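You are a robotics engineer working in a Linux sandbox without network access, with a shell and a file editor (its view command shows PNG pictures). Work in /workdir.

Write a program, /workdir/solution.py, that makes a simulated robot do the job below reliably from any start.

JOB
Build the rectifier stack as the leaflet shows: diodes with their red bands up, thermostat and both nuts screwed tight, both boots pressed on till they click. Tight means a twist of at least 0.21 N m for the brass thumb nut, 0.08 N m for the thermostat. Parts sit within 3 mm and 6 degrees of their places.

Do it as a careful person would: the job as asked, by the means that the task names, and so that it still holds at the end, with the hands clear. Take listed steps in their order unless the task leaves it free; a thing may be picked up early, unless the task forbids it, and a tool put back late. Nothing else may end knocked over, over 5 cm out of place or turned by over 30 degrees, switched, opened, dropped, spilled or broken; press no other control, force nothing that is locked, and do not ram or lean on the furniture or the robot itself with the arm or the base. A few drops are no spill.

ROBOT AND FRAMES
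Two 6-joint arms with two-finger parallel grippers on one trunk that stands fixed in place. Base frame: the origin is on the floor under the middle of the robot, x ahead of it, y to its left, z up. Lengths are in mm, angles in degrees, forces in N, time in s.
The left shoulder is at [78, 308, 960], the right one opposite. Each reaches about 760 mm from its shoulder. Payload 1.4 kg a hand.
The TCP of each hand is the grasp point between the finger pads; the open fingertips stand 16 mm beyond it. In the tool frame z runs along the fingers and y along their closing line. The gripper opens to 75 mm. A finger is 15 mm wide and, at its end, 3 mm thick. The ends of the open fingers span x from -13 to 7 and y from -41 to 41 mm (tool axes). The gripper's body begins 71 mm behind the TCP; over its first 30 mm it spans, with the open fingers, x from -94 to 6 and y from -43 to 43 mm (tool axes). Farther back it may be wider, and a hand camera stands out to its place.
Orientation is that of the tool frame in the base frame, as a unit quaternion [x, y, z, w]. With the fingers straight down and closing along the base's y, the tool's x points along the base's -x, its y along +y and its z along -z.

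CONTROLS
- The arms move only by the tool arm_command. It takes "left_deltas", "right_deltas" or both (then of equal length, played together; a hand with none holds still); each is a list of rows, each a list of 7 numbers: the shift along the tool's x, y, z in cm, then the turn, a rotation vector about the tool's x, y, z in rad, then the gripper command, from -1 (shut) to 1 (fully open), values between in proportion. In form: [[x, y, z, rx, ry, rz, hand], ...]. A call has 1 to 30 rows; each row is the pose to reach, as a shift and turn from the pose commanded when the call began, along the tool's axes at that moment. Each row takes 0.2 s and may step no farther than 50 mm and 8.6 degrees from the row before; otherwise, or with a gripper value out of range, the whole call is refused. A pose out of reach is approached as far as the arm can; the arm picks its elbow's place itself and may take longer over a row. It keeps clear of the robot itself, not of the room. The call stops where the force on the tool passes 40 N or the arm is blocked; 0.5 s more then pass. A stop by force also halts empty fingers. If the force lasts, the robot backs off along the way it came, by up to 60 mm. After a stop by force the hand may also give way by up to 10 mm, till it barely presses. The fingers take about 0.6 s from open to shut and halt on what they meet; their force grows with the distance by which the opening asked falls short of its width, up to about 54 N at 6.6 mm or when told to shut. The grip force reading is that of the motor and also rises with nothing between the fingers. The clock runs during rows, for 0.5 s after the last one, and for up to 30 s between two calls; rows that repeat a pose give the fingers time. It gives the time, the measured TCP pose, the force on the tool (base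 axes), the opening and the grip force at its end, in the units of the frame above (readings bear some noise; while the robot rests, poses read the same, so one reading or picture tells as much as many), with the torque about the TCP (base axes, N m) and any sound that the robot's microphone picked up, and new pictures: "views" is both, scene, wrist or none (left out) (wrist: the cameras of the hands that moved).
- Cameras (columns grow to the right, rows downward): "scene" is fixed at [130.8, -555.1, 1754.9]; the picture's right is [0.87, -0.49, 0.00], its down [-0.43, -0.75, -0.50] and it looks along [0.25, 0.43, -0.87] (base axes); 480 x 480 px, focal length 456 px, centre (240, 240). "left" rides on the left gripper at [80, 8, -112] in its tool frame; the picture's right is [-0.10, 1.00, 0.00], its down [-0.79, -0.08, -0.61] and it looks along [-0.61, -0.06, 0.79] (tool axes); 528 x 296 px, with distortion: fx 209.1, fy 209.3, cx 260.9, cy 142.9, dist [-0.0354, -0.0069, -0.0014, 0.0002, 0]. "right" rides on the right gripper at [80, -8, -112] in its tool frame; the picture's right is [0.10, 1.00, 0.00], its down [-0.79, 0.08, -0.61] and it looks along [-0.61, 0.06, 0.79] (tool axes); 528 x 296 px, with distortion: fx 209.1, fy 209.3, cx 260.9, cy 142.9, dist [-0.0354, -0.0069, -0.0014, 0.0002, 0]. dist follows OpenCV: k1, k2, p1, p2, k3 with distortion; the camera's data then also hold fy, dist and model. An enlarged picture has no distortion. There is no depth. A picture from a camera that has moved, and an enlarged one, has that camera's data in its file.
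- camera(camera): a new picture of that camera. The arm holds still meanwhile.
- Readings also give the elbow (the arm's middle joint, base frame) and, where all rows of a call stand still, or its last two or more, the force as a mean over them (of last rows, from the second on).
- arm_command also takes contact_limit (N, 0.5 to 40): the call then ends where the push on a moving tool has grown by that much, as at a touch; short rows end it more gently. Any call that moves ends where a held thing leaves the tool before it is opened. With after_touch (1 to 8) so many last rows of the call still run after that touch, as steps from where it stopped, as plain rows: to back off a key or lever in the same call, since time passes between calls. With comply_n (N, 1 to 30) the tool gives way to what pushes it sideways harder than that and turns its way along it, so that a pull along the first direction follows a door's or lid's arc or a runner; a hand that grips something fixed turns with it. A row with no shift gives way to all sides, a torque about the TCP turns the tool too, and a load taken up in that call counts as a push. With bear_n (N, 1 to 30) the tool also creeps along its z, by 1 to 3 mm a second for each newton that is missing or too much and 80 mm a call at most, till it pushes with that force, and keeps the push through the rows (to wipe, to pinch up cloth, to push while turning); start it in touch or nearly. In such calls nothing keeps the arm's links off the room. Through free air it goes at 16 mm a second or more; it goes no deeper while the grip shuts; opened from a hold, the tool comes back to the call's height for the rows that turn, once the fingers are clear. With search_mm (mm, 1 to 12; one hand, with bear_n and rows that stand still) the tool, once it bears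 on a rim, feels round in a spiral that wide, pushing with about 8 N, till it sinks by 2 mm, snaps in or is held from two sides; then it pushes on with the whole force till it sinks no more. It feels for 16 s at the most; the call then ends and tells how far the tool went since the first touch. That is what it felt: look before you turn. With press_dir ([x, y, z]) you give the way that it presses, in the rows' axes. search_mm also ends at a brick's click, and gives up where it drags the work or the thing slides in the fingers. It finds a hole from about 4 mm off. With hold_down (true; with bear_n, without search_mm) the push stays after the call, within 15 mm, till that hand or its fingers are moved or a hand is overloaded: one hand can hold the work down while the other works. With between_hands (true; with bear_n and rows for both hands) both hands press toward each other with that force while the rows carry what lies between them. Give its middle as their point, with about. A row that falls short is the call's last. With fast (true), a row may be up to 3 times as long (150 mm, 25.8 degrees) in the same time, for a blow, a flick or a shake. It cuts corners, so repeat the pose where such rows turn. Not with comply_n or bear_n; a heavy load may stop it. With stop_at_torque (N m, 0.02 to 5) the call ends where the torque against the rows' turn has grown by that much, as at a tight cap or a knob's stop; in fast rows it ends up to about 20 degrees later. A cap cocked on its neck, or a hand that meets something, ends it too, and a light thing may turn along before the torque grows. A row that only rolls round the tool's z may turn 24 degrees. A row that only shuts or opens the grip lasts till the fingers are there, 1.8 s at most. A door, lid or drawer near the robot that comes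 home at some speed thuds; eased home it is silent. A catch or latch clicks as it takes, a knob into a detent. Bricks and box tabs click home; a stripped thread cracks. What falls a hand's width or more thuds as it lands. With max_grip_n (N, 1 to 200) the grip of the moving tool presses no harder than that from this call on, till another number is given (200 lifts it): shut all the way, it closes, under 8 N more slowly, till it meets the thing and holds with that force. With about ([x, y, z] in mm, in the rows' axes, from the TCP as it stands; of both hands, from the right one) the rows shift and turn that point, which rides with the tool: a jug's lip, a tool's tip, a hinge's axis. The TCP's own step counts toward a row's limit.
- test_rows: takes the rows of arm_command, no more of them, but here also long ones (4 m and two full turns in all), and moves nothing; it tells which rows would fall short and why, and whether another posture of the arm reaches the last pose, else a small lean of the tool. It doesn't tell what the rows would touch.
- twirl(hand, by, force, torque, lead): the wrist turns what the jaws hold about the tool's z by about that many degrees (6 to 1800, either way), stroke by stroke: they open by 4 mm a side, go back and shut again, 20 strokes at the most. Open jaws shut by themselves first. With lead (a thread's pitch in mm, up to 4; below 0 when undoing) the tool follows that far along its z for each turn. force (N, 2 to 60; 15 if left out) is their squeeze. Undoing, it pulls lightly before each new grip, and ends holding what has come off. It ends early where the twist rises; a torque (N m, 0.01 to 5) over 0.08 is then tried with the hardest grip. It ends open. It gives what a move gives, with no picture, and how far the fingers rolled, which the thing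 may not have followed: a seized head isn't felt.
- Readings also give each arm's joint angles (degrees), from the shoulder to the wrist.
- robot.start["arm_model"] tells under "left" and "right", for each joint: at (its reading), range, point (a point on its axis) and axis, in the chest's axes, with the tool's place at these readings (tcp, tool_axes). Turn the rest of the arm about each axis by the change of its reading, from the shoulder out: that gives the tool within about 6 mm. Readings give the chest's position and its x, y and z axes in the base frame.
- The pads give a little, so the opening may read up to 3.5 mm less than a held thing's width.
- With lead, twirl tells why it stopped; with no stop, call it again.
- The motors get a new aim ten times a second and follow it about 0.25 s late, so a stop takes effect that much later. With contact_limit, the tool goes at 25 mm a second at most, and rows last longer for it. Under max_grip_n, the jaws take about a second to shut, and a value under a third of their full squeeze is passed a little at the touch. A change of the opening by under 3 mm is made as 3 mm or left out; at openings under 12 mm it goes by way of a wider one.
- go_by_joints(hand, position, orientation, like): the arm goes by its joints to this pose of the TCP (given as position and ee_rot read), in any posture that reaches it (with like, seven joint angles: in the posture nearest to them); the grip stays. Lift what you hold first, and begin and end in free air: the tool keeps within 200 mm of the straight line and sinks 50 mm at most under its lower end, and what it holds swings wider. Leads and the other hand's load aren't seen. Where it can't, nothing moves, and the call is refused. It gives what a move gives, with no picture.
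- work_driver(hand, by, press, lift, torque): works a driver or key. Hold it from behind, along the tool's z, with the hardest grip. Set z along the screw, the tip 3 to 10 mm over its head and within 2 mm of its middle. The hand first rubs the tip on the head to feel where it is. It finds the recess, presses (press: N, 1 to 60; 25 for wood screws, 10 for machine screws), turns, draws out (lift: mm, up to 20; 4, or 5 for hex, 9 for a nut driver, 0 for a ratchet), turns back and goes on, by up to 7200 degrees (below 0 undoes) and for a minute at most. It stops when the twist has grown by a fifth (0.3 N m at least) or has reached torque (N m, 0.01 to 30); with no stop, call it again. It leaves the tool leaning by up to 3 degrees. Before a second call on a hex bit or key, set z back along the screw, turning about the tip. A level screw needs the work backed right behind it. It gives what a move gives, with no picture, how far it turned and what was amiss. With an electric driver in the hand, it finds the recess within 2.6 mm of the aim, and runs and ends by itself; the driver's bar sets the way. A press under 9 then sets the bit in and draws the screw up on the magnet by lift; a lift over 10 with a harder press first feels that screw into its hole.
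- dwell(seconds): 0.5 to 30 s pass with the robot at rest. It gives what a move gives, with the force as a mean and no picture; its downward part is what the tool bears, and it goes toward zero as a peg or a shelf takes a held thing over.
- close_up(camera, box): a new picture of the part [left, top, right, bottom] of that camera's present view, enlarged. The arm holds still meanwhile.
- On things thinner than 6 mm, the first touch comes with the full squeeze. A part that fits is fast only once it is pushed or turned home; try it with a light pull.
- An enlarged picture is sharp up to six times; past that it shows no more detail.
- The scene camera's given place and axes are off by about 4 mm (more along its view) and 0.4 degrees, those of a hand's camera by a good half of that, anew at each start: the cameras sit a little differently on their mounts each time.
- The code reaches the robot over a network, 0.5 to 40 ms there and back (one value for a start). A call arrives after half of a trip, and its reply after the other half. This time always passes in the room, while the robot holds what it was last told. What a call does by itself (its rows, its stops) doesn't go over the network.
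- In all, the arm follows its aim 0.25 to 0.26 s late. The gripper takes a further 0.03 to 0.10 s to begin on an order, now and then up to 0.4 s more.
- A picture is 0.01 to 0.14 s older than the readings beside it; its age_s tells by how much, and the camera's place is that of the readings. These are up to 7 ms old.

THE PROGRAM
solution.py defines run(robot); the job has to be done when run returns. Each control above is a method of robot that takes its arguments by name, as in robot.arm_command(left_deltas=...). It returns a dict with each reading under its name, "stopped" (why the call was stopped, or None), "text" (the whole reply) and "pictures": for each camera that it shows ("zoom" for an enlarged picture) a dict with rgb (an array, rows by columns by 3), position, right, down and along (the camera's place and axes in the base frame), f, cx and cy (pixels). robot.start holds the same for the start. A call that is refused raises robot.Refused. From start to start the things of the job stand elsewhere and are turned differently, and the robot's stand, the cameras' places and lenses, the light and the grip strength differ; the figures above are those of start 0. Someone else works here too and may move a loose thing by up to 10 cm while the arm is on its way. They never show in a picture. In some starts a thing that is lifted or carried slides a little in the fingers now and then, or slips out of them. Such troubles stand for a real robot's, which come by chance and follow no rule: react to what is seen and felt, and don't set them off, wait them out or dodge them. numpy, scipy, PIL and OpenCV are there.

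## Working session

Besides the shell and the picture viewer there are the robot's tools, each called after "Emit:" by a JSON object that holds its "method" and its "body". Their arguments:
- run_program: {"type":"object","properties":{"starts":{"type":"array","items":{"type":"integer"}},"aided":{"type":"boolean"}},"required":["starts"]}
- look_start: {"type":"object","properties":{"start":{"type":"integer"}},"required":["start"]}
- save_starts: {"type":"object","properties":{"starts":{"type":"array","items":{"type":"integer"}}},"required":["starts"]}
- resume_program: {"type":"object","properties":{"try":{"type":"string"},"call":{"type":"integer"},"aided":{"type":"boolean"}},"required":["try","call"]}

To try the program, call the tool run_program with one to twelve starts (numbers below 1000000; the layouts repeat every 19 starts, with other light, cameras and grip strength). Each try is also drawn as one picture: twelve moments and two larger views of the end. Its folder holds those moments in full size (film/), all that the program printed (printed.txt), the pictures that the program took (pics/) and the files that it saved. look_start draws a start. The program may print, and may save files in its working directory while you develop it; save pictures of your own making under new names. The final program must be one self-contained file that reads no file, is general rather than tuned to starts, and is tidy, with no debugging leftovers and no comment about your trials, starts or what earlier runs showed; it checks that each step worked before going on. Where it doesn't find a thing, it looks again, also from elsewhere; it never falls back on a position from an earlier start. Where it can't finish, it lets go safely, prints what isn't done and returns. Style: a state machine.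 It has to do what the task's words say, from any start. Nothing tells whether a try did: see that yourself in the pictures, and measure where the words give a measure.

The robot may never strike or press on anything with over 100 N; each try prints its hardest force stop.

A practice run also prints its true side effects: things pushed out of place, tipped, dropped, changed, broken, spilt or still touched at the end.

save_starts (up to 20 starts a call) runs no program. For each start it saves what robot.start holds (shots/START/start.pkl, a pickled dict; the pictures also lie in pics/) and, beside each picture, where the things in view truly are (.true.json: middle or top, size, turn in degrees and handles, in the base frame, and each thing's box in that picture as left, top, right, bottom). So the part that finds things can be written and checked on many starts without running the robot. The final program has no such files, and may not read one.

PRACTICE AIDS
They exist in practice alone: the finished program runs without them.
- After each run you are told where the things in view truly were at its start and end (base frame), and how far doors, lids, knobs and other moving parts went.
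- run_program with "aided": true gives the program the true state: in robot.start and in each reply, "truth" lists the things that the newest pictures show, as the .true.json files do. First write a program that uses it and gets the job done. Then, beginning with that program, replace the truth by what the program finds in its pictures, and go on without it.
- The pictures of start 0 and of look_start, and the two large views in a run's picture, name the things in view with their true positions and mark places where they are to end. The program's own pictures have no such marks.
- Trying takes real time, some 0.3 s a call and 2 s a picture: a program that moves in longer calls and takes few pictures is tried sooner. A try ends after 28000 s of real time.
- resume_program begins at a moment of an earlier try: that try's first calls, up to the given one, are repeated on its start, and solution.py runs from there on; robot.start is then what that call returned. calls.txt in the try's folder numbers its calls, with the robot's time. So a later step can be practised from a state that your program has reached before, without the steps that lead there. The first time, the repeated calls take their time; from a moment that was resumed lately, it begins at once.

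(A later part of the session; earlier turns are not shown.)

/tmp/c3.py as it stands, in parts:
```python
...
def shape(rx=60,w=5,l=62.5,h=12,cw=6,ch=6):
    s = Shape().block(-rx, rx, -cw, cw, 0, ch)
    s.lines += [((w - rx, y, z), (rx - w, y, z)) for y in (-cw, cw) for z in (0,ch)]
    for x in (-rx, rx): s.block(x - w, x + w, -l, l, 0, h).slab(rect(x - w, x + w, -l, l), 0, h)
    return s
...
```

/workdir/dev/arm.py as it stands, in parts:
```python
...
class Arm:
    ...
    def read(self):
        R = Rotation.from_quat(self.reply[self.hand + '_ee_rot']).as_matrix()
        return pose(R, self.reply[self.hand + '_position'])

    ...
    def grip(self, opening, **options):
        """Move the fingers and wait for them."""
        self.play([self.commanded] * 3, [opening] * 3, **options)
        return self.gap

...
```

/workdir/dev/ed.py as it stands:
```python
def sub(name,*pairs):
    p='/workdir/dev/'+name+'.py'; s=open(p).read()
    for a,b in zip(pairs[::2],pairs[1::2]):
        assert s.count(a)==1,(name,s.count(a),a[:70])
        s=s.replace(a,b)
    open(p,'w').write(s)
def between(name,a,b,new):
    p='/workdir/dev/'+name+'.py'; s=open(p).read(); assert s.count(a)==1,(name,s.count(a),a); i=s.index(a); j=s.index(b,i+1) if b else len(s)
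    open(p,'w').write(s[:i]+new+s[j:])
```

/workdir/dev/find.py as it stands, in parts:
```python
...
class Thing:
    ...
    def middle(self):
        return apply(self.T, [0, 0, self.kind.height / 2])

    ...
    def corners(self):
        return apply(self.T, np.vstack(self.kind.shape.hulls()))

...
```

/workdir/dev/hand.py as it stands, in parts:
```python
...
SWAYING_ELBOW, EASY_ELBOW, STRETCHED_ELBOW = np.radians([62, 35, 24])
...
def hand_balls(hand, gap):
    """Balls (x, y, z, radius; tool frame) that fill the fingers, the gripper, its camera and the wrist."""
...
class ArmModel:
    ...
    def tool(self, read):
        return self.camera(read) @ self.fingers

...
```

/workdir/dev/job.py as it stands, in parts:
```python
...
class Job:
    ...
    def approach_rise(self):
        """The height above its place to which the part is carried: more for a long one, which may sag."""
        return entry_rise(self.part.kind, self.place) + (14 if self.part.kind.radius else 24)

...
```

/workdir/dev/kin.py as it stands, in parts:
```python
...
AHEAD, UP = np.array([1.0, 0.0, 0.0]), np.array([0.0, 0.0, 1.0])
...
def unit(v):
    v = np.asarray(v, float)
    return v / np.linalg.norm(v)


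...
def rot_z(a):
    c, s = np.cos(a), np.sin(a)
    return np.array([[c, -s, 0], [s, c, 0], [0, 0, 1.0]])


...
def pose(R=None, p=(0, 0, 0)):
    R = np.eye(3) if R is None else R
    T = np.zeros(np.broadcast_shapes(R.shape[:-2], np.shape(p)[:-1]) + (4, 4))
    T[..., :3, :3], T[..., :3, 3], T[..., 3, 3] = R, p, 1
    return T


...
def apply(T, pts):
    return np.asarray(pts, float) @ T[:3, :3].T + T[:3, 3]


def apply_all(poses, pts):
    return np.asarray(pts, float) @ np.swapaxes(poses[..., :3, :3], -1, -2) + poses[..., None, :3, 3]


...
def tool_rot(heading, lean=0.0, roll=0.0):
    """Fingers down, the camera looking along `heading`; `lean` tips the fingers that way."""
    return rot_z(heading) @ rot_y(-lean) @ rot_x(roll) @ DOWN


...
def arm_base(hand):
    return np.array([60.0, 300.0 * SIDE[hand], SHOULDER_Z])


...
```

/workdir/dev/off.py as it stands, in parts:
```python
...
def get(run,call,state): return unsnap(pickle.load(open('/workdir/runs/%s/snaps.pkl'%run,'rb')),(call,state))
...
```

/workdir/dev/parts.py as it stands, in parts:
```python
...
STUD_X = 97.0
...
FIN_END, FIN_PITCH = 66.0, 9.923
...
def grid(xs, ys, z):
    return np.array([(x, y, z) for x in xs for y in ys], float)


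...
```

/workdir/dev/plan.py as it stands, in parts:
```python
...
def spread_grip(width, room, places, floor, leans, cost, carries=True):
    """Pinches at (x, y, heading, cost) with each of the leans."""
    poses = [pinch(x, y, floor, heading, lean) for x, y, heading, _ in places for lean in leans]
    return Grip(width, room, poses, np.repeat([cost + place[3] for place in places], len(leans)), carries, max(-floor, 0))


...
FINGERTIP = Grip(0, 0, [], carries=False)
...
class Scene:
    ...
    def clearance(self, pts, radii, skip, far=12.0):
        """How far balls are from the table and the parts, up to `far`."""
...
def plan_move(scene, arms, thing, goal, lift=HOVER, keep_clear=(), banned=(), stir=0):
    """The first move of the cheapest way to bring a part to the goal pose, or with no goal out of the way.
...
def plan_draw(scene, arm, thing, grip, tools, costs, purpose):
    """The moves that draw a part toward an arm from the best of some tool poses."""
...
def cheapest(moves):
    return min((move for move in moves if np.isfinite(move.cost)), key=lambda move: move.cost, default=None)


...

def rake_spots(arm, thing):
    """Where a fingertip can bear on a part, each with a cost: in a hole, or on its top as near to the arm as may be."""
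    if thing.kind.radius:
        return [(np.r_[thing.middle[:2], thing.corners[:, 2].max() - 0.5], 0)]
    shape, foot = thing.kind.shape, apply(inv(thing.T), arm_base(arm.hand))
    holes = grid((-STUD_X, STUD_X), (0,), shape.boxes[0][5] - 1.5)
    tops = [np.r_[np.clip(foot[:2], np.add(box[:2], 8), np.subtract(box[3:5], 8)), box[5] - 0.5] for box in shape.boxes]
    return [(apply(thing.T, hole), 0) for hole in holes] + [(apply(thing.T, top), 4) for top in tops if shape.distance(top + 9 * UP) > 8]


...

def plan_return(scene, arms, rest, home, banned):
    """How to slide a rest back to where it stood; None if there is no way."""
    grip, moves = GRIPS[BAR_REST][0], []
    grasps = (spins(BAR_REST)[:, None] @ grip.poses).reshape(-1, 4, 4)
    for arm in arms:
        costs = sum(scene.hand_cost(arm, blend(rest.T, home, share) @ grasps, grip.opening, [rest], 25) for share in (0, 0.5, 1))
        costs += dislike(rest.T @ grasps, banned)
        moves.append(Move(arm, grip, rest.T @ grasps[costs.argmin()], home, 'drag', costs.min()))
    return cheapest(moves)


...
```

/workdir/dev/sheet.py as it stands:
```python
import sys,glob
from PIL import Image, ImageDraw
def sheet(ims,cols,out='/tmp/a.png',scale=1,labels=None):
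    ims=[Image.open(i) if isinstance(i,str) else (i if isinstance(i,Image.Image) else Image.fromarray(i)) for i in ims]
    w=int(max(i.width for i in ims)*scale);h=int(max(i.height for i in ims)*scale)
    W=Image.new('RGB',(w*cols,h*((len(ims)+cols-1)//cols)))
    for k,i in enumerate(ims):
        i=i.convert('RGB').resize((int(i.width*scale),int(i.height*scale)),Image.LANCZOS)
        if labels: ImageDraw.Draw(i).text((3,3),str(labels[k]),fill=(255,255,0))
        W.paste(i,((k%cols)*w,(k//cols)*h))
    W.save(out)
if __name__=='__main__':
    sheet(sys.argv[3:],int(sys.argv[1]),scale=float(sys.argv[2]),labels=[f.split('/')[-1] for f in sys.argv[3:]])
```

```bash
cd /workdir/dev; cat parts.py; ls ../runs/051_start111/ | grep -v '^o0' | head; ls ../runs/051_start111/ | grep '^o0' | head -8
```

```text
# --------------------------------------------------------------- the parts
# Each part's frame has its origin at the middle of its underside, z up as it is built in.

PLATE_Z = 45.0
STUD_X = 97.0
STUD_TOP = 110.0
PIN_Y = -53.0
TAB_X, POST_Y, POST_TOP = 56.0, -78.0, 20.0
DIODE_PITCH = 53.0
REST_Z, RIB_X, RAIL_X = 12.0, 25.8, 60.0
FIN_END, FIN_PITCH = 66.0, 9.923


def circle(r, z, n=8, x=0.0, y=0.0):
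    a = (np.arange(n) + 0.5) * 2 * np.pi / n
    return np.c_[x + r * np.cos(a), y + r * np.sin(a), np.full(n, float(z))]


def grid(xs, ys, z):
    return np.array([(x, y, z) for x in xs for y in ys], float)


def base_shape():
    s = Shape().loop(rect(-119.3, 119.3, -69.3, 69.3), PLATE_Z).block(-120, 120, -70, 70, 0, PLATE_Z)
    s.lines += [((x, -70, 0), (x, 70, 0)) for x in (-120, 120)]
    for side in (-1, 1):
        s.drum(side * STUD_X, 0, 4, PLATE_Z, STUD_TOP - 1, rims=(0,)).ring(side * STUD_X, 0, STUD_TOP, 3)
        s.loop(rect(side * 88 - 10, side * 88 + 10, -63, -43), PLATE_Z)
    return s.drum(0, PIN_Y, 2, PLATE_Z, PLATE_Z + 7.6)


def strip_shape(half, thick):
    s = Shape().block(-113, 113, -half, half, 0, thick)
    return s.ring(-STUD_X, 0, thick, 7.5).ring(STUD_X, 0, thick, 7.5)


def bar_shape(x):
    edge = [(-113, -25), (x - 15, -25), (x - 15, -92), (x + 15, -92), (x + 15, -25), (113, -25), (113, 25), (-113, 25)]
    s = strip_shape(25, 4).slab(edge, 0, 4).block(x - 15, x + 15, -92, -25, 0, 4)
    s.lines += [((x - 15, y, 4), (x + 15, y, 4)) for y in (-34, -56)]
    return s.drum(x, POST_Y, 4, 4, POST_TOP - 1, rims=(0,)).ring(x, POST_Y, POST_TOP, 3.1)


def locator_shape():
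    s = strip_shape(27, 6).slab(rect(-113, 113, -27, 27), 0, 6)
    for k in (-1, 0, 1):
        s.ring(k * DIODE_PITCH, 0, 6, 21.5)
    return s


def cooler_shape():
    s = strip_shape(27, 9.8).slab(rect(-113, 113, -27, 27), 0, 9.8).block(-FIN_END, FIN_END, -27, 27, 9.8, 36)
    s.lines += [((x, y, 9.8), (x, y, 36)) for x in (-FIN_END, FIN_END) for y in (-27, 27)]
    s.lines += [((x, -27, 9.8), (x, 27, 9.8)) for x in (-FIN_END, FIN_END)]
    for x in FIN_PITCH * np.arange(14) - FIN_END:
        s.loop(rect(x, x + 3, -27, 27), 36)
    return s


def tube_shape(radius, height, bore, bevel=0.25):
    return Shape().drum(0, 0, radius, bevel, height - bevel).ring(0, 0, height - bevel, bore).ring(0, 0, bevel, bore)


def diode_shape():
    return Shape().drum(0, 0, 21, 1.2, 19).ring(0, 0, 20, 16.3)


def nut_shape():
    return Shape().drum(0, 0, 14.35, 4.2, 13.8).drum(0, 0, 9, 0, 4.2, rims=(0,)).ring(0, 0, 13.8, 4.35).ring(0, 0, 0, 4.35)


def boot_shape():
    return Shape().drum(0, 0, 9.5, 0, 20).drum(0, 0, 7, 20, 23, rims=(1,)).ring(0, 0, 0, 5.3)


def thermostat_shape():
    return Shape().drum(0, 0, 11, 9, 20).drum(0, 0, 10, 20, 21, rims=(1,)).drum(0, 0, 8.6, 0, 9, rims=(0,)).ring(0, 0, 0, 2.6) \
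        .block(-5, 5, -5, 5, 21, 27)


def washer_rest_shape():
    s = Shape().block(-42, 42, -15, 15, 0, 3.5)
    for x in (-RIB_X, RIB_X):
        s.block(x - 4, x + 4, -15, 15, 3.5, REST_Z)
    return s


def bar_rest_shape():
    s = Shape().block(-RAIL_X, RAIL_X, -5.6, 5.6, 0, 5.5)
    s.lines += [((6 - RAIL_X, y, z), (RAIL_X - 6, y, z)) for y in (-5.6, 5.6) for z in (0, 5.5)]
    for x in (-RAIL_X, RAIL_X):
        s.block(x - 5.6, x + 5.6, -61, 61, 0, 11.5).slab(rect(x - 5.6, x + 5.6, -61, 61), 0, 11.5)
    return s


class Look:
    """How a part shows from above in one way of lying: coloured marks, and a halo of the ground's colour round them."""

    def __init__(self, marks, halo, rest=None, turns=1, tilt=1.0, lift=1.5, ground='green'):
        self.marks, self.halo, self.ground = marks, np.asarray(halo, float), ground
        self.rest = np.eye(4) if rest is None else rest
        self.turns, self.tilt, self.lift = turns, tilt, lift


class Kind:
    """A sort of part. Long parts have no radius; round ones have tints, the colours that they show from any side."""

    def __init__(self, name, count, shape, height, radius, looks, tints=()):
        self.name, self.count, self.shape, self.height, self.radius = name, count, shape, height, radius
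        self.looks, self.tints = looks, tints


def raised(z):
    return pose(None, (0, 0, z))


def on_side(radius, height):
    """The pose of a round part that lies with its top toward x."""
    return pose(rot_y(np.pi / 2), (-height / 2, 0, radius))


def flat_looks(marks, halo, rest, turns, tilt, lift):
    """The looks of a flat part on its rest of that height, and on the table."""
    return [Look([(colour, pts + z * UP) for colour, pts in marks], halo + z * UP, raised(z), turns, t, l, 'bed')
            for z, t, l in ((rest, tilt, lift), (0, 4, 1.5))]


def strip_halo(z):
    return np.r_[grid((-95, -30, 0, 30, 95), (-39, 39), z), grid((-126, 126), (-14, 14), z)]


def bar_kind(name, x, band):
    marks = [('copper', grid(np.linspace(-105, 105, 7), (-17, 17), 4)), ('copper', grid((x - 8, x + 8), (-65, -86), 4)),
             (band, grid((x - 7, x + 7), (-42, -50), 4))]
    return Kind(name, 1, bar_shape(x), 4, None, flat_looks(marks, strip_halo(4), 10, 60, 7, 6))


def boot_kind(colour):
    lying = Look([(colour, grid((-7, 0, 7), (-4, 4), 12))], circle(21, 9, 12), on_side(9.5, 23), 8)
    upright = Look([(colour, circle(4, 22, 6))], circle(19, 18, 12))
    return Kind(colour + ' boot', 1, boot_shape(), 23, 9.5, [lying, upright], (colour,))


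BASE = Kind('lower heat sink', 1, base_shape(), PLATE_Z, None, [Look(
    [('grey', grid(np.linspace(-105, 105, 6), (-25, 15, 55), PLATE_Z)), ('grey', grid((-50, -17, 17, 50), (-55,), PLATE_Z))],
    np.r_[grid((-90, -30, 30, 90), (-92, 92), PLATE_Z), grid((-142, 142), (-45, 0, 45), PLATE_Z)], None, 48)])
LOWER_BAR = bar_kind('lower bar', -TAB_X, 'blue')
UPPER_BAR = bar_kind('upper bar', TAB_X, 'red')
LOCATOR = Kind('locator', 1, locator_shape(), 6, None, flat_looks(
    [('red', grid((-106, -84, -27, 27, 84, 106), (-19, 19), 6))], strip_halo(6), REST_Z, 60, 3, 5))
COOLER = Kind('upper heat sink', 1, cooler_shape(), 36, None, [Look(
    [('black', grid((-55, -18, 18, 55), (-18, 0, 18), 30)), ('black', grid((-106, -84, 84, 106), (-17, 17), 8))],
    np.r_[grid((-45, 0, 45), (-62, 62), 18), grid((-100, 100), (-41, 41), 8), grid((-127, 127), (-14, 14), 8)], None, 60)])
DIODE = Kind('diode', 3, diode_shape(), 20, 21, [Look(
    [('red', circle(18, 20, 12)), ('pale', circle(8, 20))], circle(33, 20, 12))], ('red', 'pale', 'black'))
SLEEVE = Kind('sleeve', 2, tube_shape(7, 36, 4.4), 36, 7, [
    Look([('white', circle(5.4, 36)), ('pale', np.r_[circle(2, 14, 3), circle(2, 26, 3)])], circle(15, 36, 12)),
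    Look([('white', grid((-13, -4, 4, 13), (-2, 2), 12))], np.r_[grid((-12, 0, 12), (-14, 14), 8), grid((-26, 26), (0,), 8)],
         on_side(7, 36), 16)], ('pale',))
COLLAR = Kind('collar', 2, tube_shape(14, 8, 4.5), 8, 14, [Look([('purple', circle(9.5, 8))], circle(23, 8, 12))], ('purple',))
WASHER = Kind('washer', 2, tube_shape(12, 3, 5.1, 0), 3, 12,
              flat_looks([('steel', circle(8.5, 3))], circle(19, 3, 12), REST_Z, 1, 2, 2), ('steel',))
NUT = Kind('nut', 2, nut_shape(), 14, 14.5, [Look([('brass', circle(9.5, 14))], circle(24, 14, 12))], ('brass',))
THERMOSTAT = Kind('thermostat', 1, thermostat_shape(), 20, 11, [
    Look([('orange', grid((2, 7), (-6, 0, 6), 14))], circle(24, 10, 12), on_side(11, 20), 12, 6),
    Look([('orange', circle(7, 18))], circle(21, 18, 12))], ('orange', 'copper'))
WASHER_REST = Kind('washer rest', 1, washer_rest_shape(), REST_Z, None, [])
BAR_REST = Kind('bar rest', 1, bar_rest_shape(), REST_Z, None, [Look(
    [('wood', np.r_[grid((-RAIL_X, RAIL_X), np.linspace(-55, 55, 6), 10), grid((-40, -20, 0, 20, 40), (0,), 6)])],
    grid((-80, -40, 40, 80), (-50, -22, 22, 50), 6), None, 60)])
BLUE_BOOT, RED_BOOT = boot_kind('blue'), boot_kind('red')
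LOOSE_KINDS = (LOWER_BAR, UPPER_BAR, LOCATOR, COOLER, DIODE, COLLAR, NUT, THERMOSTAT, BLUE_BOOT, RED_BOOT, WASHER, SLEEVE)
calls.txt
film
film.png
log.pkl
pics
printed.txt
snaps.pkl
solution.py
trace.txt
o0448_look_at.jpg
o0464_look_at.jpg
o0480_look_at.jpg
o0496_look_at.jpg
o0512_look_at.jpg
o0528_look_at.jpg
o0544_look_at.jpg
o0560_look_at.jpg
```

View /workdir/runs/051_start111/film.png

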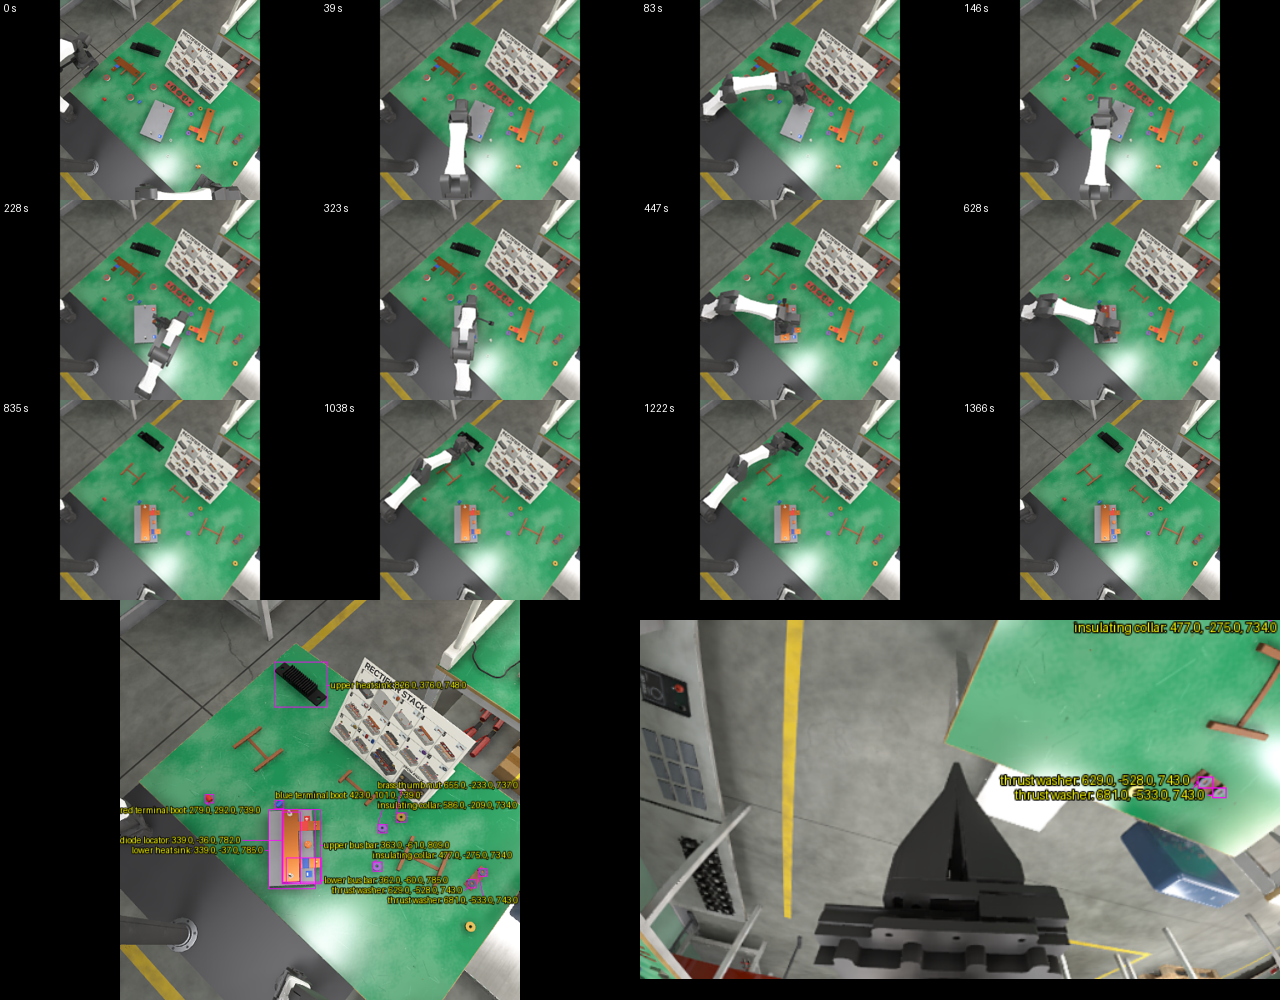

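View /workdir/runs/051_start111/o0448_look_at.jpg

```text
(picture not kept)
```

```bash
cd /workdir/dev; sed -n 1,329p plan.py
```

```text
# ------------------------------------------------------------------ grasps

HOVER = 38.0
STIFF = unit([-44, 0, -250])
SIGHT = unit([-80, 0, 128])
LEVEL_VIEW_COST = {THERMOSTAT: 14, SLEEVE: 14, COLLAR: 14, WASHER: 14, NUT: 14, BLUE_BOOT: 10, RED_BOOT: 10, DIODE: 2}
PAD_END = np.array([[6.5, 0, 16], [-5.5, 0, 16]])


class Grip:
    """A family of grasps of one width: tool poses in the part's frame, and their costs."""

    def __init__(self, width, room, poses, costs=0.0, carries=True, sink=0.0, builds=True, play=0.0):
        self.width, self.opening, self.carries = width, min(width + play + 2 * room, FULL_GAP), carries
        self.poses = np.array(poses)
        self.costs = np.broadcast_to(costs, len(self.poses))
        self.sink, self.builds, self.play = sink, builds and carries, play


def round_grip(radius, *holds):
    """Across a round part, from all round in a plane through its axis.

    Each hold is a height on the axis and how far the fingertips reach past it; the first is the best.
    """
    turns = [tool_rot(0, a) for a in np.radians(np.arange(-180, 180, 5))]
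    poses = [pose(R, (0, 0, z) - R @ (0.5, 0, 16 - past)) for z, past in holds for R in turns]
    return Grip(2 * radius, 7, poses, np.repeat(1.5 * np.arange(len(holds)), len(turns)))


def pinch(x, y, floor, heading, lean):
    """The pose with the lowest corner of the fingertips over a point and at the height `floor`."""
    R = tool_rot(np.radians(heading), np.radians(lean))
    contact = R @ (0.5 + 4.5 * np.clip(lean / 25, -1, 1), 0, 16)
    return pose(R, (x - contact[0], y - contact[1], floor - (PAD_END @ R.T)[:, 2].min()))


def flat_grip(radius, floor):
    return spread_grip(2 * radius, 6, [(0, 0, 0, 0)], floor, range(-20, 60, 5), 0)


def spread_grip(width, room, places, floor, leans, cost, carries=True):
    """Pinches at (x, y, heading, cost) with each of the leans."""
    poses = [pinch(x, y, floor, heading, lean) for x, y, heading, _ in places for lean in leans]
    return Grip(width, room, poses, np.repeat([cost + place[3] for place in places], len(leans)), carries, max(-floor, 0))


def strip_grips(width, middle, free, headings, floors):
    """Across a long part: near its middle to carry it, farther out only to drag it."""
    near = [(middle + dx, 0, h, (1.5 * dx / free) ** 2) for dx in np.linspace(-1.5, 1.5, 7) * free for h in headings]
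    far = [(x, 0, h, 0) for x in (-104, -85, -55, -30, 30, 55, 85, 104) for h in headings]
    return [spread_grip(width, 7, near, floor, range(-20, 55, 5), cost) for floor, cost in floors] + [
        spread_grip(width, 7, far, floors[0][0], range(0, 55, 5), 1, False)]


def tilted_grip(width, top):
    """Across a tall block with one finger low on its side and the other just below its top edge."""
    poses, costs = [], []
    for roll in np.radians((-22, -17, -11, 11, 17, 22)):
        for lean in np.radians(range(0, 50, 5)):
            R = rot_x(roll) @ tool_rot(0, lean)
            low = PAD_END[(PAD_END @ R.T)[:, 2].argmin()]
            for x in (-12, 0, 12):
                poses.append(pose(R, np.array([x, 0, top / 2]) - R @ low))
                costs.append(1 + (roll / 0.25) ** 2 + (x / 14) ** 2)
    return Grip(width + 3, 7, poses, costs, builds=False)


def endwise_grip(length, radius):
    """From end to end of a round part that lies on its side."""
    turns = [rot_x(np.pi / 2) @ rot_x(roll) @ rot_z(yaw) @ tool_rot(0, np.radians(1))
             for roll in np.radians((-15, 0, 15)) for yaw in (0, np.pi)]
    return Grip(length, 9, [pose(R, (0, 0, length / 2) - R @ (0.5, 0, 19 - 0.75 * radius)) for R in turns], 3, builds=False)


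def bar_grips(x):
    tab = [(x, y, h, -y / 20) for y in (-38, -55) for h in (90, -90)]
    return strip_grips(50, 0.15 * x, 14, (0, 180), ((0.2, 3), (-3, 1), (-6, 0))) + [
        spread_grip(30, 6, tab, floor, range(0, 55, 5), cost, False) for floor, cost in ((0.2, 3), (-4, 2))]


FINGERTIP = Grip(0, 0, [], carries=False)
GRIPS = {
    LOWER_BAR: bar_grips(-TAB_X),
    UPPER_BAR: bar_grips(TAB_X),
    LOCATOR: strip_grips(54, 0, 40, (0,), ((0.6, 1), (-4, 0))) + [
        spread_grip(11, 9, [(s * DIODE_PITCH / 2, 0, 90, 0) for s in (-1, 1)], floor, range(20, 65, 5), cost)
        for floor, cost in ((0.6, 5), (-4, 4))],
    COOLER: strip_grips(54, 0, 16, (0,), ((2, 0),)) + [
        tilted_grip(54, 34),
        spread_grip(8.2, 5, [(s * 108.3, 0, 90, 0) for s in (-1, 1)], 4.8, range(10, 56, 3), 1, False)],
    DIODE: [round_grip(21, (16.5, 6.5), (17, 4))],
    SLEEVE: [round_grip(7, (26, 7), (29, 4))],
    COLLAR: [flat_grip(14, 0.8)],
    WASHER: [flat_grip(12, 0.2)],
    NUT: [round_grip(14.4, (9, 6), (9.5, 4))],
    THERMOSTAT: [round_grip(11, (14.6, 8), (14.6, 5)), endwise_grip(27, 11)],
    BLUE_BOOT: [round_grip(9.5, (13, 7.5), (13, 5)), endwise_grip(23, 9.5)],
    RED_BOOT: [round_grip(9.5, (13, 7.5), (13, 5)), endwise_grip(23, 9.5)],
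    BAR_REST: [spread_grip(11.2, 8, [(RAIL_X, y, 90, 0) for y in (-45, -25, 25, 45)] + [(RAIL_X, y, -90, 0) for y in (-45, -25, 25, 45)]
                           + [(x, 0, 0, 0) for x in (-30, 0, 30)], 0.8, range(0, 60, 5), 0, False)],
}


def spins(kind):
    """The turns about a part's own axis that leave it the same."""
    count = 24 if kind.radius else 2 if kind in (LOCATOR, COOLER, BAR_REST) else 1
    return np.array([pose(rot_z(2 * np.pi * k / count)) for k in range(count)])


# ---------------------------------------------------------------- the table

ON_RESTS = (LOWER_BAR, UPPER_BAR, LOCATOR, WASHER)
FREE_REACH = 590.0


def drawn_in(arm, way, balls):
    """The same way, but with the hand's and its load's balls kept near while the arm swings round: tall things stand farther out."""
    outer = (reach(arm.hand, apply_all(way, balls[:, :3])) + balls[:, 3]).max(1)
    outward = (way[:, :3, 3] - arm_base(arm.hand)) * (1, 1, 0) / reach(arm.hand, way[:, :3, 3])[:, None]
    limit = max(FREE_REACH, *outer[[0, -1]]) if np.linalg.norm(outward[-1] - outward[0]) < 0.12 else FREE_REACH
    inner = [way[0], *shifted(way, -np.maximum(outer - limit, 0)[:, None] * outward), way[-1]]
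    return np.array([blend(A, B, t) for A, B in zip(inner, inner[1:]) for t in np.arange(0, apart(A, B)[0], 25) / max(apart(A, B)[0], 1)]
                    + inner[-1:])


def outline_of_largest(mask):
    """The convex cover of a mask's largest broad patch."""
    broad = cv2.morphologyEx(mask.astype(np.uint8), cv2.MORPH_OPEN, np.ones((9, 9)))
    patches = cv2.findContours(broad, cv2.RETR_EXTERNAL, cv2.CHAIN_APPROX_SIMPLE)[0]
    if not patches:
        raise Trouble('the table was not made out')
    return cv2.fillConvexPoly(np.zeros_like(broad), cv2.convexHull(max(patches, key=cv2.contourArea)), 1) > 0


def distances(mask):
    """How far each cell of a map of the table is from the nearest marked one."""
    return MAP_CELL * cv2.distanceTransform((~mask).astype(np.uint8), cv2.DIST_L2, 5)


def cells_at(table, pts):
    """The values of a map of the table at some points."""
    j, i = np.moveaxis(np.round((pts[..., :2] - MAP_LOW) / MAP_CELL).astype(int), -1, 0)
    return table[np.clip(i, 0, len(table) - 1), np.clip(j, 0, table.shape[1] - 1)]


class Scene:
    """The known parts, and a map of how far each place is from anything else on the mat."""

    def __init__(self):
        self.things, self.rest_places = [], {}
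        self.off_mat = self.open_mat = None

    def of(self, kind):
        return [thing for thing in self.things if thing.kind is kind]

    @property
    def base(self):
        return self.of(BASE)[0]

    @property
    def loose(self):
        return [thing for thing in self.things if thing.kind in LOOSE_KINDS and not thing.built]

    def floors(self):
        """The heights on the stack at which a fallen part can come to lie."""
        built = sorted((thing for thing in self.things if thing.built and thing.kind.radius is None), key=lambda thing: thing.T[2, 3])
        return [TABLE_Z + PLATE_Z] + [top.T[2, 3] + box[5] for top in built[-1:] for box in top.kind.shape.boxes[:1 + (top.kind is COOLER)]]

    def add_washer_rest(self):
        """The washers lie side by side on the two ribs of a rest, which the fingers have to keep off."""
        washers = [thing.T[:3, 3] for thing in self.of(WASHER) if thing.on_rib]
        if len(washers) == 2 and abs(np.linalg.norm(washers[1] - washers[0]) - 2 * RIB_X) < 6:
            x, y, _ = washers[1] - washers[0]
            rest = Thing(WASHER_REST, pose(rot_z(np.arctan2(y, x)), np.r_[np.mean(washers, 0)[:2], TABLE_Z]))
            self.things = [thing for thing in self.things if thing.kind is not WASHER_REST] + [rest]

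    def rests_under(self, thing):
        return [rest for rest in self.of(WASHER_REST) if thing.on_rib and rest.beside(thing.middle) < 0]

    def others(self, *skip):
        """What can hide a part from a camera, as (shape, pose)."""
        return [(thing.kind.shape, thing.T) for thing in self.things if thing not in skip] + [(DECK, np.eye(4))]

    def move_base(self, T):
        for thing in self.things:
            if thing.built:
                thing.T = T @ thing.place
        self.base.T = T

    def outline_mat(self, views):
        mat = outline_of_largest(Chart(views, MAP_LOW, MAP_HIGH, MAP_CELL).layer('green', 0) > 0.35)
        self.off_mat = distances(mat) - distances(~mat)

    def on_mat(self, point):
        return cells_at(self.off_mat, point) < 20

    def map_mat(self, views):
        masks = [view.blocked for view in views]
        for view in views:
            cover = view.blocked.astype(np.uint8)
            for thing in self.things:
                for hull in thing.kind.shape.hulls():
                    px, depth = view.project(apply(thing.T, hull))
                    if depth.min() > 30:
                        outline = cv2.convexHull(np.clip(px, -4000, 4000).round().astype(np.int32))
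                        cv2.fillConvexPoly(cover, outline, 1)
                        cv2.polylines(cover, [outline], True, 1, int(10 * view.f / depth.mean()) + 1)
            view.blocked = cover > 0
        chart = Chart(views, MAP_LOW, MAP_HIGH, MAP_CELL)
        seen = chart.layer(None, 8) > 0.004
        taken = seen & (chart.layer('mat', 8) < 0.3) | (self.off_mat > 0)
        for bar in self.of(LOWER_BAR) + self.of(UPPER_BAR):
            if bar.kind not in self.rest_places:
                self.rest_places[bar.kind] = find_bar_rest(views, bar)
        for view, mask in zip(views, masks):
            view.blocked = mask
        cells = np.stack(np.meshgrid(*(MAP_LOW[k] + MAP_CELL * np.arange(chart.size[k]) for k in (0, 1)), 0), -1)[:, :, 0]
        for thing in self.things:
            if thing.kind in ON_RESTS and not thing.built:
                taken |= ~seen & (thing.beside(cells) < 8)
        taken[[0, -1]], taken[:, [0, -1]] = True, True
        self.open_mat = distances(taken)

    def mat_room(self, pts):
        return cells_at(self.open_mat, pts)

    def clearance(self, pts, radii, skip, far=12.0):
        """How far balls are from the table and the parts, up to `far`."""
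        radii = np.broadcast_to(radii, pts.shape[:-1])
        room = np.minimum(pts[..., 2] - radii - TABLE_Z, far)
        for things, top in (([self.base], STUD_TOP), ([t for t in self.things if t.kind is not BASE], None)):
            things = [thing for thing in things if thing not in skip]
            top = TABLE_Z + top if top else max([thing.corners[:, 2].max() for thing in things], default=0)
            low = pts[..., 2] - radii < top + far
            p, r, least = pts[low], radii[low], room[low]
            for thing in things:
                corners = thing.corners
                a, b = corners.min(0) - far, corners.max(0) + far
                near = np.flatnonzero((p[:, 0] + r > a[0]) & (p[:, 0] - r < b[0]) & (p[:, 1] + r > a[1]) & (p[:, 1] - r < b[1]))
                least[near] = np.minimum(least[near], thing.clearance(p[near]) - r[near])
            room[low] = least
        return room

    def floor_room(self, pts, skip):
        """How far places on the table are from the parts and, unless they are as high as the rests, from anything else."""
        room = np.where(pts[..., 2] > TABLE_Z + REST_Z - 4, 99, self.mat_room(pts))
        for thing in self.things:
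            if thing not in skip and not thing.built:
                room = np.minimum(room, thing.beside(pts))
        return room

    def hand_cost(self, arm, tools, opening, skip, lift=HOVER, easy_lean=28):
        """What speaks against the hand being at each of the tool poses; infinite where it can't be."""
        cost = np.full(tools.shape[:-2], np.inf)
        askew = np.abs(tools[..., 2, 1]) * (opening > 0)
        ok = (tools[..., 2, 2] < -0.25) & (askew < 0.4)
        above = shifted(tools[ok], lift * UP + 10 * AHEAD * (tools[ok][:, :1, 3] < 230))
        spare = np.minimum(arm.model.slack(tools[ok], opening), arm.model.slack(above, opening))
        ok[ok] = spare > 1
        T, spare = tools[ok], spare[spare > 1]
        balls = hand_balls(arm.hand, opening)
        tips = balls[:, 2] > 0
        rooms = np.zeros((len(T), 5))
        for k in range(0, len(T), 3000):
            pts = apply_all(T[k:k + 3000], balls[:, :3])
            room = self.clearance(pts, balls[:, 3], skip)
            low = np.where(pts[:, tips, 2] < TABLE_Z + 14, self.mat_room(pts[:, tips]), 12)
            low = np.minimum(low + 2, self.clearance(pts[:, tips] + 5 * UP, balls[tips, 3], skip))
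            camera = np.where(pts[:, -1, 2] < TABLE_Z + 30, self.mat_room(pts[:, -1]), 20)
            overhang = np.where(pts[..., 0] > 300, cells_at(self.off_mat, pts) + balls[:, 3], -99)
            rooms[k:k + 3000] = np.c_[room[:, tips].min(1), room[:, ~tips].min(1), low.min(1), camera, -overhang.max(1)]
        lean = np.degrees(np.arccos(np.clip(T[:, 2, :3] @ STIFF, -1, 1)))
        cost[ok] = np.where((rooms[:, 0] > -0.6) & (rooms[:, 1] > 2.5), 0, np.inf) + (lean / easy_lean) ** 2 + 10 * askew[ok] ** 2 \
            + 3 * ramp(spare, 16, 0) ** 2 + 0.3 * ramp(spare, 50, 0) + 3 * ramp(rooms[:, 1], 10, 2) ** 2 + 4 * ramp(rooms[:, 2], 5, 0) \
            + 8 * ramp(rooms[:, 3], 18, 8) + 8 * ramp(rooms[:, 4], 5, -35)
        for other in arm.shunned:
            cost[ok] += 5 * np.exp(-((T - other)[:, :2, 3] ** 2).sum(1) / 1600 - ((T - other)[:, :3, :3] ** 2).sum((1, 2)) / 0.4)
        return cost

    def route(self, arm, tool, load=None):
        """Commands that go up, across and down to a pose, clear of everything."""
        opening = max(arm.gap, arm.opening)
        balls = hand_balls(arm.hand, opening)
        if load:
            outline = np.r_[footprint(load.kind), np.vstack(load.kind.shape.hulls())]
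            balls = np.r_[balls, np.c_[apply(arm.hold, outline), np.zeros(len(outline))]]
        way = drawn_in(arm, arm.arc(tool, int(np.clip(max(np.divide(apart(arm.aim, tool), (15, 6))), 4, 40))), balls)
        rises = np.arange(0, 200, 10.0)
        pts = apply_all(way, balls[:, :3])[:, None] + rises[:, None, None] * UP
        room = self.clearance(pts, balls[:, 3], [load], 20.0).min(2)
        if room[:, 0].min() > min(room[0, 0], room[-1, 0], 18) - 1 > 5 and apart(way[0], tool)[0] < 120 \
                and arm.model.slack(way, opening).min() > 0:
            return arm.rows(way, 20)
        blocked = (room < 18) | ((pts[..., 2] - balls[:, 3]).min(2) < TABLE_Z + 45)
        rise = np.where(blocked, rises + 10, 0).max(1)
        rise = np.max([rise[np.clip(np.arange(len(way)) + k, 0, len(way) - 1)] - 4 * abs(k) for k in range(-8, 9)], 0)

        def lifted(T, height):
            T = shifted(T, height * UP)
            inward = unit((arm_base(arm.hand) - T[:3, 3]) * (1, 1, 0))
            options = np.array([shifted(T, d * toward) for d in range(0, 150, 5) for toward in (inward, AHEAD)])
            fine = arm.model.slack(options, opening) > 0.5
            if load:
                fine &= PLATFORM.distance(apply_all(options, balls[:, :3])).min(1) > 12
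            return options[np.argmax(fine)]

        up, down = ([lifted(way[k], h) for h in np.linspace(0, rise[k], 6)] for k in (0, -1))
        across = [lifted(T, h) for T, h in zip(way, rise)]
        return arm.rows(up, 18) + arm.rows(across, 25 if load else 38) + arm.rows([across[-1]] + down[:0:-1] + [tool], 16)


# -------------------------------------------------------------- planning


class Move:
    """One grasp and carry: with which arm and grip, from which tool pose, and where the part goes."""

    def __init__(self, arm, grip, tool, target, purpose, cost):
        self.arm, self.grip, self.tool, self.target, self.purpose, self.cost = arm, grip, tool, target, purpose, cost


def footprint(kind):
    """Points that cover a part as seen from above."""
    if kind.radius:
        return np.vstack(kind.shape.hulls())
    return np.vstack([grid(np.arange(b[0], b[3] + 1, (b[3] - b[0]) / np.ceil((b[3] - b[0]) / 12)),
                           np.linspace(b[1], b[4], int((b[4] - b[1]) / 12) + 2), 0) for b in kind.shape.boxes])
```

```bash
cd /workdir/dev; cat off.py ed.py; cat arm.py
```

```text
# offline helpers: job=get('026_start5',335,'INSPECT')
import sys; sys.path.insert(0,"/workdir/dev"); from dv import *
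os.chdir('/tmp'); sys.path.insert(0,'/workdir/dev')
exec(compile(''.join(open('/workdir/dev/%s.py'%n).read() for n in 'kin fit parts hand arm calviews find plan job trace'.split()),'sol','exec'),globals())
ROBOT=None
def get(run,call,state): return unsnap(pickle.load(open('/workdir/runs/%s/snaps.pkl'%run,'rb')),(call,state))
_C={}
def runinfo(run):
    if run not in _C:
        d='/workdir/runs/'+run; L=pickle.load(open(d+'/log.pkl','rb')); fs=sorted(glob.glob(d+'/pics/*_zoom.png'),key=lambda f:int(os.path.basename(f).split('_')[0]))
        cs=[(n,k['camera']) for n,name,k,r in L if name=='close_up']; fs=fs[-len(cs):]
        _C[run]=(dict((n,(f,h)) for (n,h),f in zip(cs,fs)),L,pickle.load(open(d+'/snaps.pkl','rb')))
    return _C[run]
def before(run,call):
    S=runinfo(run)[2]; ks=[k for k in S if k[0]!='mat' and k[0]<call]; return unsnap(S,ks[-1])
def pic(run,call,job=None,grow=1.5):
    P,L,S=runinfo(run); f,h=P[call]; job=job or before(run,call); arm=[a for a in job.arms if a.hand==h][0]
    shot=json.load(open(f[:-4]+'.json')); shot['rgb']=cv2.imread(f)[...,::-1]
    arm.reply=[r for n,name,k,r in L if n<call and name!='close_up' and h+'_finger_gap' in r][-1]
    u,_,vt=np.linalg.svd(np.c_[shot['right'],shot['down'],shot['along']]); read=pose(u@vt,shot['position'])@inv(arm.model.mount)
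    v=View(shot,arm.model.camera(read)); v.read,v.arm=read,arm; v.blocked=hand_mask(v,v.T@arm.model.fingers,arm.gap,grow); return v
def show(items,cols=2,scale=.62):
    fs=[]
    for i,(v,shape,T,*o) in enumerate(items): overlay([v],shape,T,o[0] if o else (),'/tmp/s%d.jpg'%i); fs.append('/tmp/s%d.jpg'%i)
    os.system('python3 /workdir/dev/sheet.py %d %f %s'%(cols,scale,' '.join(fs)))
def sub(name,*pairs):
    p='/workdir/dev/'+name+'.py'; s=open(p).read()
    for a,b in zip(pairs[::2],pairs[1::2]):
        assert s.count(a)==1,(name,s.count(a),a[:70])
        s=s.replace(a,b)
    open(p,'w').write(s)
def between(name,a,b,new):
    p='/workdir/dev/'+name+'.py'; s=open(p).read(); assert s.count(a)==1,(name,s.count(a),a); i=s.index(a); j=s.index(b,i+1) if b else len(s)
    open(p,'w').write(s[:i]+new+s[j:])

# ------------------------------------------------------------------ an arm

SWING_REACH = 470.0


class Trouble(Exception):
    """Something went other than planned, and the state at hand can't mend it."""


class Arm:
    """One arm. Its methods take true poses of the fingers."""

    def __init__(self, robot, hand):
        self.robot, self.hand, self.side = robot, hand, SIDE[hand]
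        self.model = ArmModel(hand)
        self.reply = robot.start
        self.commanded = self.read()
        self.opening = self.gap
        self.adrift = False
        self.hold = None
        self.lags, self.shunned = [], []
        self.lens = robot.start['pictures'][hand]
        self.balance = np.ones(3, np.float32)

    def read(self):
        R = Rotation.from_quat(self.reply[self.hand + '_ee_rot']).as_matrix()
        return pose(R, self.reply[self.hand + '_position'])

    @property
    def gap(self):
        return float(self.reply[self.hand + '_finger_gap'])

    @property
    def torque(self):
        return np.array(self.reply[self.hand + '_wrist_torque'], float)

    @property
    def tool(self):
        return self.model.tool(self.read())

    @property
    def aim(self):
        return self.model.tool(self.commanded)

    def play(self, commands, openings=None, **options):
        """One call with these poses (as the motors read them); gives why it stopped, if it did."""
        openings = [self.opening] * len(commands) if openings is None else openings
        back = inv(self.commanded)
        rows = []
        for T, opening in zip(commands, openings):
            D = back @ T
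            grip = np.clip(2 * opening / FULL_GAP - 1, -1, 1)
            rows.append([float(v) for v in (*D[:3, 3] / 10, *rotvec(D[:3, :3]), grip)])
        self.reply = self.robot.arm_command(**{self.hand + '_deltas': rows}, **options)
        self.opening = openings[-1]
        stopped, short = self.reply['stopped'], 'out of reach' in self.reply['text']
        if short and max(np.divide(apart(self.read(), commands[-1]), (9, 4))) > 1:
            stopped = stopped or 'the pose is out of reach'
        self.commanded = self.read() if stopped else commands[-1]
        self.adrift |= bool(stopped or short)
        if stopped and 'left the tool' in stopped:
            raise Trouble('a part slipped out of the fingers')
        return stopped

    def anchor(self):
        """In free air, set the command anew where a call has shifted it by an unknown amount."""
        if self.adrift:
            T = self.read()
            try:
                self.reply = self.robot.go_by_joints(hand=self.hand, position=T[:3, 3].tolist(),
                                                     orientation=Rotation.from_matrix(T[:3, :3]).as_quat().tolist(),
                                                     like=list(self.reply[self.hand + '_joint angles']))
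            except self.robot.Refused:
                return
            self.commanded, self.adrift = T, False

    def settle(self):
        """Give a stretched arm the time to stop swaying."""
        if solve_arm(self.hand, self.commanded)[2] < SWAYING_ELBOW:
            self.reply = self.robot.dwell(seconds=0.7)

    def heard(self, sound):
        return any(line.startswith('heard') and sound in line for line in self.reply['text'].split('\n'))

    def run(self, commands, **options):
        """Play any number of rows, split where they step too far."""
        rows, last = [], self.commanded
        for T in commands:
            d, a = apart(last, T)
            pieces = int(max(np.ceil(d / 48), np.ceil(a / 8.3), 1))
            rows += [blend(last, T, (k + 1) / pieces) for k in range(pieces)]
            last = T
        while rows:
            count = next((k for k, T in enumerate(rows[:30]) if apart(self.commanded, T)[1] > 160), 30)
            stopped = self.play(rows[:count], **options)
            if stopped:
                return stopped
            rows = rows[count:]
        return None

    def rows(self, tools, step):
        """Commands that pass through the tool poses at an even pace, easing in and out, and with no rush of the elbow."""
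        bends = np.degrees(np.abs(np.diff(solve_arm(self.hand, self.model.flange(np.array(tools)))[:, 2])))
        cost = np.cumsum([0] + [max(d / step, a / min(7.0, step / 2), bend / 10, 1e-6)
                                for bend, (d, a) in zip(bends, map(apart, tools, tools[1:]))])
        n = int(np.ceil(cost[-1]))
        marks = np.linspace(0, 1, n + 1)[1:] if n < 3 else np.r_[0.4, np.linspace(1.2, n - 0.2, n), n + 0.6, n + 1] / (n + 1)
        places = np.minimum(np.interp(marks * cost[-1], cost, np.arange(len(tools))), len(tools) - 1 - 1e-9)
        return [self.model.command(blend(tools[int(k)], tools[int(k) + 1], k % 1)) for k in places]

    def arc(self, tool, count=16):
        """The tool poses on the way to a pose when each joint turns evenly; but the arm swings round only while it is drawn in."""
        q0, q1 = solve_arm(self.hand, self.commanded), solve_arm(self.hand, self.model.command(tool))
        r0, r1 = (reach(self.hand, T[:3, 3]) for T in (self.aim, tool))
        share = np.clip((SWING_REACH - min(r0, r1)) / (abs(r1 - r0) + 1), 0.3, 1) if abs(q1[0] - q0[0]) > 0.15 else 1
        shares = np.linspace(np.zeros(6), np.ones(6), count)
        shares[:, 0] = ramp(shares[:, 0], 0, share) if r1 > r0 else ramp(shares[:, 0], 1 - share, 1)
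        return np.array([self.model.tool(arm_chain(self.hand, q)[2]) for q in (q0 + shares * (q1 - q0))[:-1]] + [tool])

    def over(self, tool, height):
        """The pose above another, and as little ahead of it as the robot's platform asks for."""
        options = shifted(tool, height * UP + np.outer(np.arange(0, 13, 2), AHEAD))
        return options[np.argmax(self.model.slack(options, self.opening) > 1)]

    def swing(self, tool, step=40.0):
        self.anchor()
        return self.run(self.rows(self.arc(tool), step))

    def line(self, tool, step=20.0, **options):
        """Go straight to a pose."""
        return self.run(self.rows([self.aim, tool], step), **options)

    def rise(self, height, step=12.0):
        return self.line(self.over(self.aim, height), step)

    def note_lag(self):
        """In free air, note how far the fingers have come to rest from their aim."""
        tool, aim = self.tool, self.aim
        self.lags = self.lags[-3:] + [np.r_[tool[:3, 3] - aim[:3, 3], rotvec(tool[:3, :3] @ aim[:3, :3].T)]]

    def toward(self, tool):
        """The aim that puts the fingers at a pose if they trail it as they have lately."""
        return twist(tool, -np.mean(self.lags, 0), tool[:3, 3])

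    def grip(self, opening, **options):
        """Move the fingers and wait for them."""
        self.play([self.commanded] * 3, [opening] * 3, **options)
        return self.gap

    def picture(self, points=None, margin=12.0, grow=1.5):
        """A view enlarged to the given points and a margin (mm) round them; else of all above the gripper."""
        height, width = self.lens['rgb'].shape[:2]
        centre, f = np.array([self.lens['cx'], self.lens['cy']]), self.lens['f']
        low, high = centre + f * np.array([-0.93, -0.68]), centre + f * np.array([0.93, 0.36])
        if points is not None:
            c = apply(inv(self.model.camera(self.read())), points)
            depth = np.maximum(c[:, 2:], 30)
            xy = np.clip(c[:, :2] / depth, -1.3, 1.3)
            px = centre + f * xy * (1 + self.lens['dist'][0] * (xy ** 2).sum(1, keepdims=True))
            low, high = (np.clip(v, 0, (width, centre[1] + 0.4 * f)) for v in
                         ((px - f * margin / depth).min(0), (px + f * margin / depth).max(0)))
        size = np.array([width, height], float)
        half = size * np.clip(((high - low) / size).max(), 1 / 5.5, 1) / 2
        middle = np.clip((low + high) / 2, half, size - half)
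        box = [float(v) for v in (*(middle - half), *(middle + half))]
        shot = self.robot.close_up(camera=self.hand, box=box)['pictures']['zoom']
        u, _, vt = np.linalg.svd(np.c_[shot['right'], shot['down'], shot['along']])
        read = pose(u @ vt, shot['position']) @ inv(self.model.mount)
        view = View(shot, self.model.camera(read))
        view.read, view.arm = read, self
        view.blocked = hand_mask(view, view.T @ self.model.fingers, self.gap, grow)
        return view


def polar_pose(hand, azimuth, radius, z, lean=0.0, turn=0.0):
    """A tool pose by its bearing (degrees, outward positive) and distance from the arm's axis."""
    a = np.radians(azimuth) * SIDE[hand]
    p = arm_base(hand) + radius * np.array([np.cos(a), np.sin(a), 0])
    return pose(tool_rot(a + np.radians(turn), np.radians(lean)), (p[0], p[1], z))
```

```bash
cd /workdir/dev; cp plan.py /tmp/plan_before_fin.py; python3 - <<'E'
exec(open('ed.py').read())
sub('plan',"""        spread_grip(8.2, 5, [(s * 108.3, 0, 90, 0) for s in (-1, 1)], 4.8, range(10, 56, 3), 1, False)],""",
"""        spread_grip(8.2, 5, [(s * 108.3, 0, 90, 0) for s in (-1, 1)], 4.8, range(10, 56, 3), 1, False),
        spread_grip(FIN_PITCH + 3, 1.6, [(k * FIN_PITCH, -20, 90, 0) for k in range(-5, 6)], 27, range(44, 75, 3), 6, False)],""")
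between('plan','def rake_spots','def plan_return','''def rake_spots(thing):
    """Where a fingertip can bear on a part: on a round one's top, or in a long one's holes."""
    if thing.kind.radius:
        return [np.r_[thing.middle[:2], thing.corners[:, 2].max() - 0.5]]
    return apply(thing.T, grid((-STUD_X, STUD_X), (0,), thing.kind.shape.boxes[0][5] - 1.5))


def plan_rake(scene, arms, thing):
    """How to draw a part nearer under a fingertip; None if there is no way."""
    moves = []
    for arm, spot in product(arms, rake_spots(thing)):
        balls, out = hand_balls(arm.hand, 0), unit((spot - arm_base(arm.hand)) * (1, 1, 0))
        tools = pose(np.array([tool_rot(np.arctan2(out[1], out[0]) + turn, lean) @ rot_z(roll) for turn in (-0.25, 0, 0.25)
                               for lean in np.radians(range(20, 76, 3)) for roll in np.radians(range(-100, 101, 10))]))
        low = apply_all(tools, balls[:, :3])[..., 2] - balls[:, 3]
        tools[:, :3, 3] = spot + 3 * out - 16 * tools[:, :3, 2] * (1, 1, 0) - low[:, balls[:, 2] > 12].min(1)[:, None] * UP
        clear = (thing.clearance(apply_all(tools, balls[:, :3])) - balls[:, 3])[:, balls[:, 2] < 0].min(1) > 0
        costs = np.where(clear, 20 * thing.lying * np.abs(tools[:, 2, 0]), np.inf)
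        moves += plan_draw(scene, arm, thing, FINGERTIP, tools, costs, 'rake')
    return cheapest(moves)


''')
E
grep -n "def finger_shape" -A22 hand.py | head -60
cat > /tmp/f1.py <<'E'
exec(open('/workdir/dev/off.py').read())
j=get('050_start111',443,'PLAN')
for el in (EASY_ELBOW,STRETCHED_ELBOW):
    for a in j.arms: a.model.least_elbow=el
    m=plan_move(j.scene,j.arms,j.part,j.goal,j.approach_rise())
    print(el, m and (m.purpose,m.grip.width,m.cost,m.tool[:3,3].round(),np.degrees(np.arccos(-m.tool[2,2])),m.target[:3,3].round()))
E
python3 /tmp/f1.py
```

```text
203:def finger_shape(gap):
204-    """The outline of both fingertips as the hand's camera sees it (tool frame)."""
205-    outer = ((6.5, 2.4, 15.6), (6.5, 2.95, 13.5), (6.5, 4.68, 4), (6.5, 6.42, -6), (6.5, 8.1, -14))
206-    back = ((5, -0.19, 16), (-5.5, -0.15, 16), (-13, -0.12, 8.5), (-25, 0.35, -4))
207-    end = ((6.5, 0.2, 15.15), (6.5, 1.0, 15.9), (6.5, 1.9, 16))
208-    shape = Shape()
209-    for s in (-1, 1):
210-        for chain in (outer, back, end):
211-            pts = [(x, s * (gap / 2 + y), z) for x, y, z in chain]
212-            shape.lines += list(zip(pts, pts[1:]))
213-    return shape
0.6108652381980153 None
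0.4188790204786391 None
```

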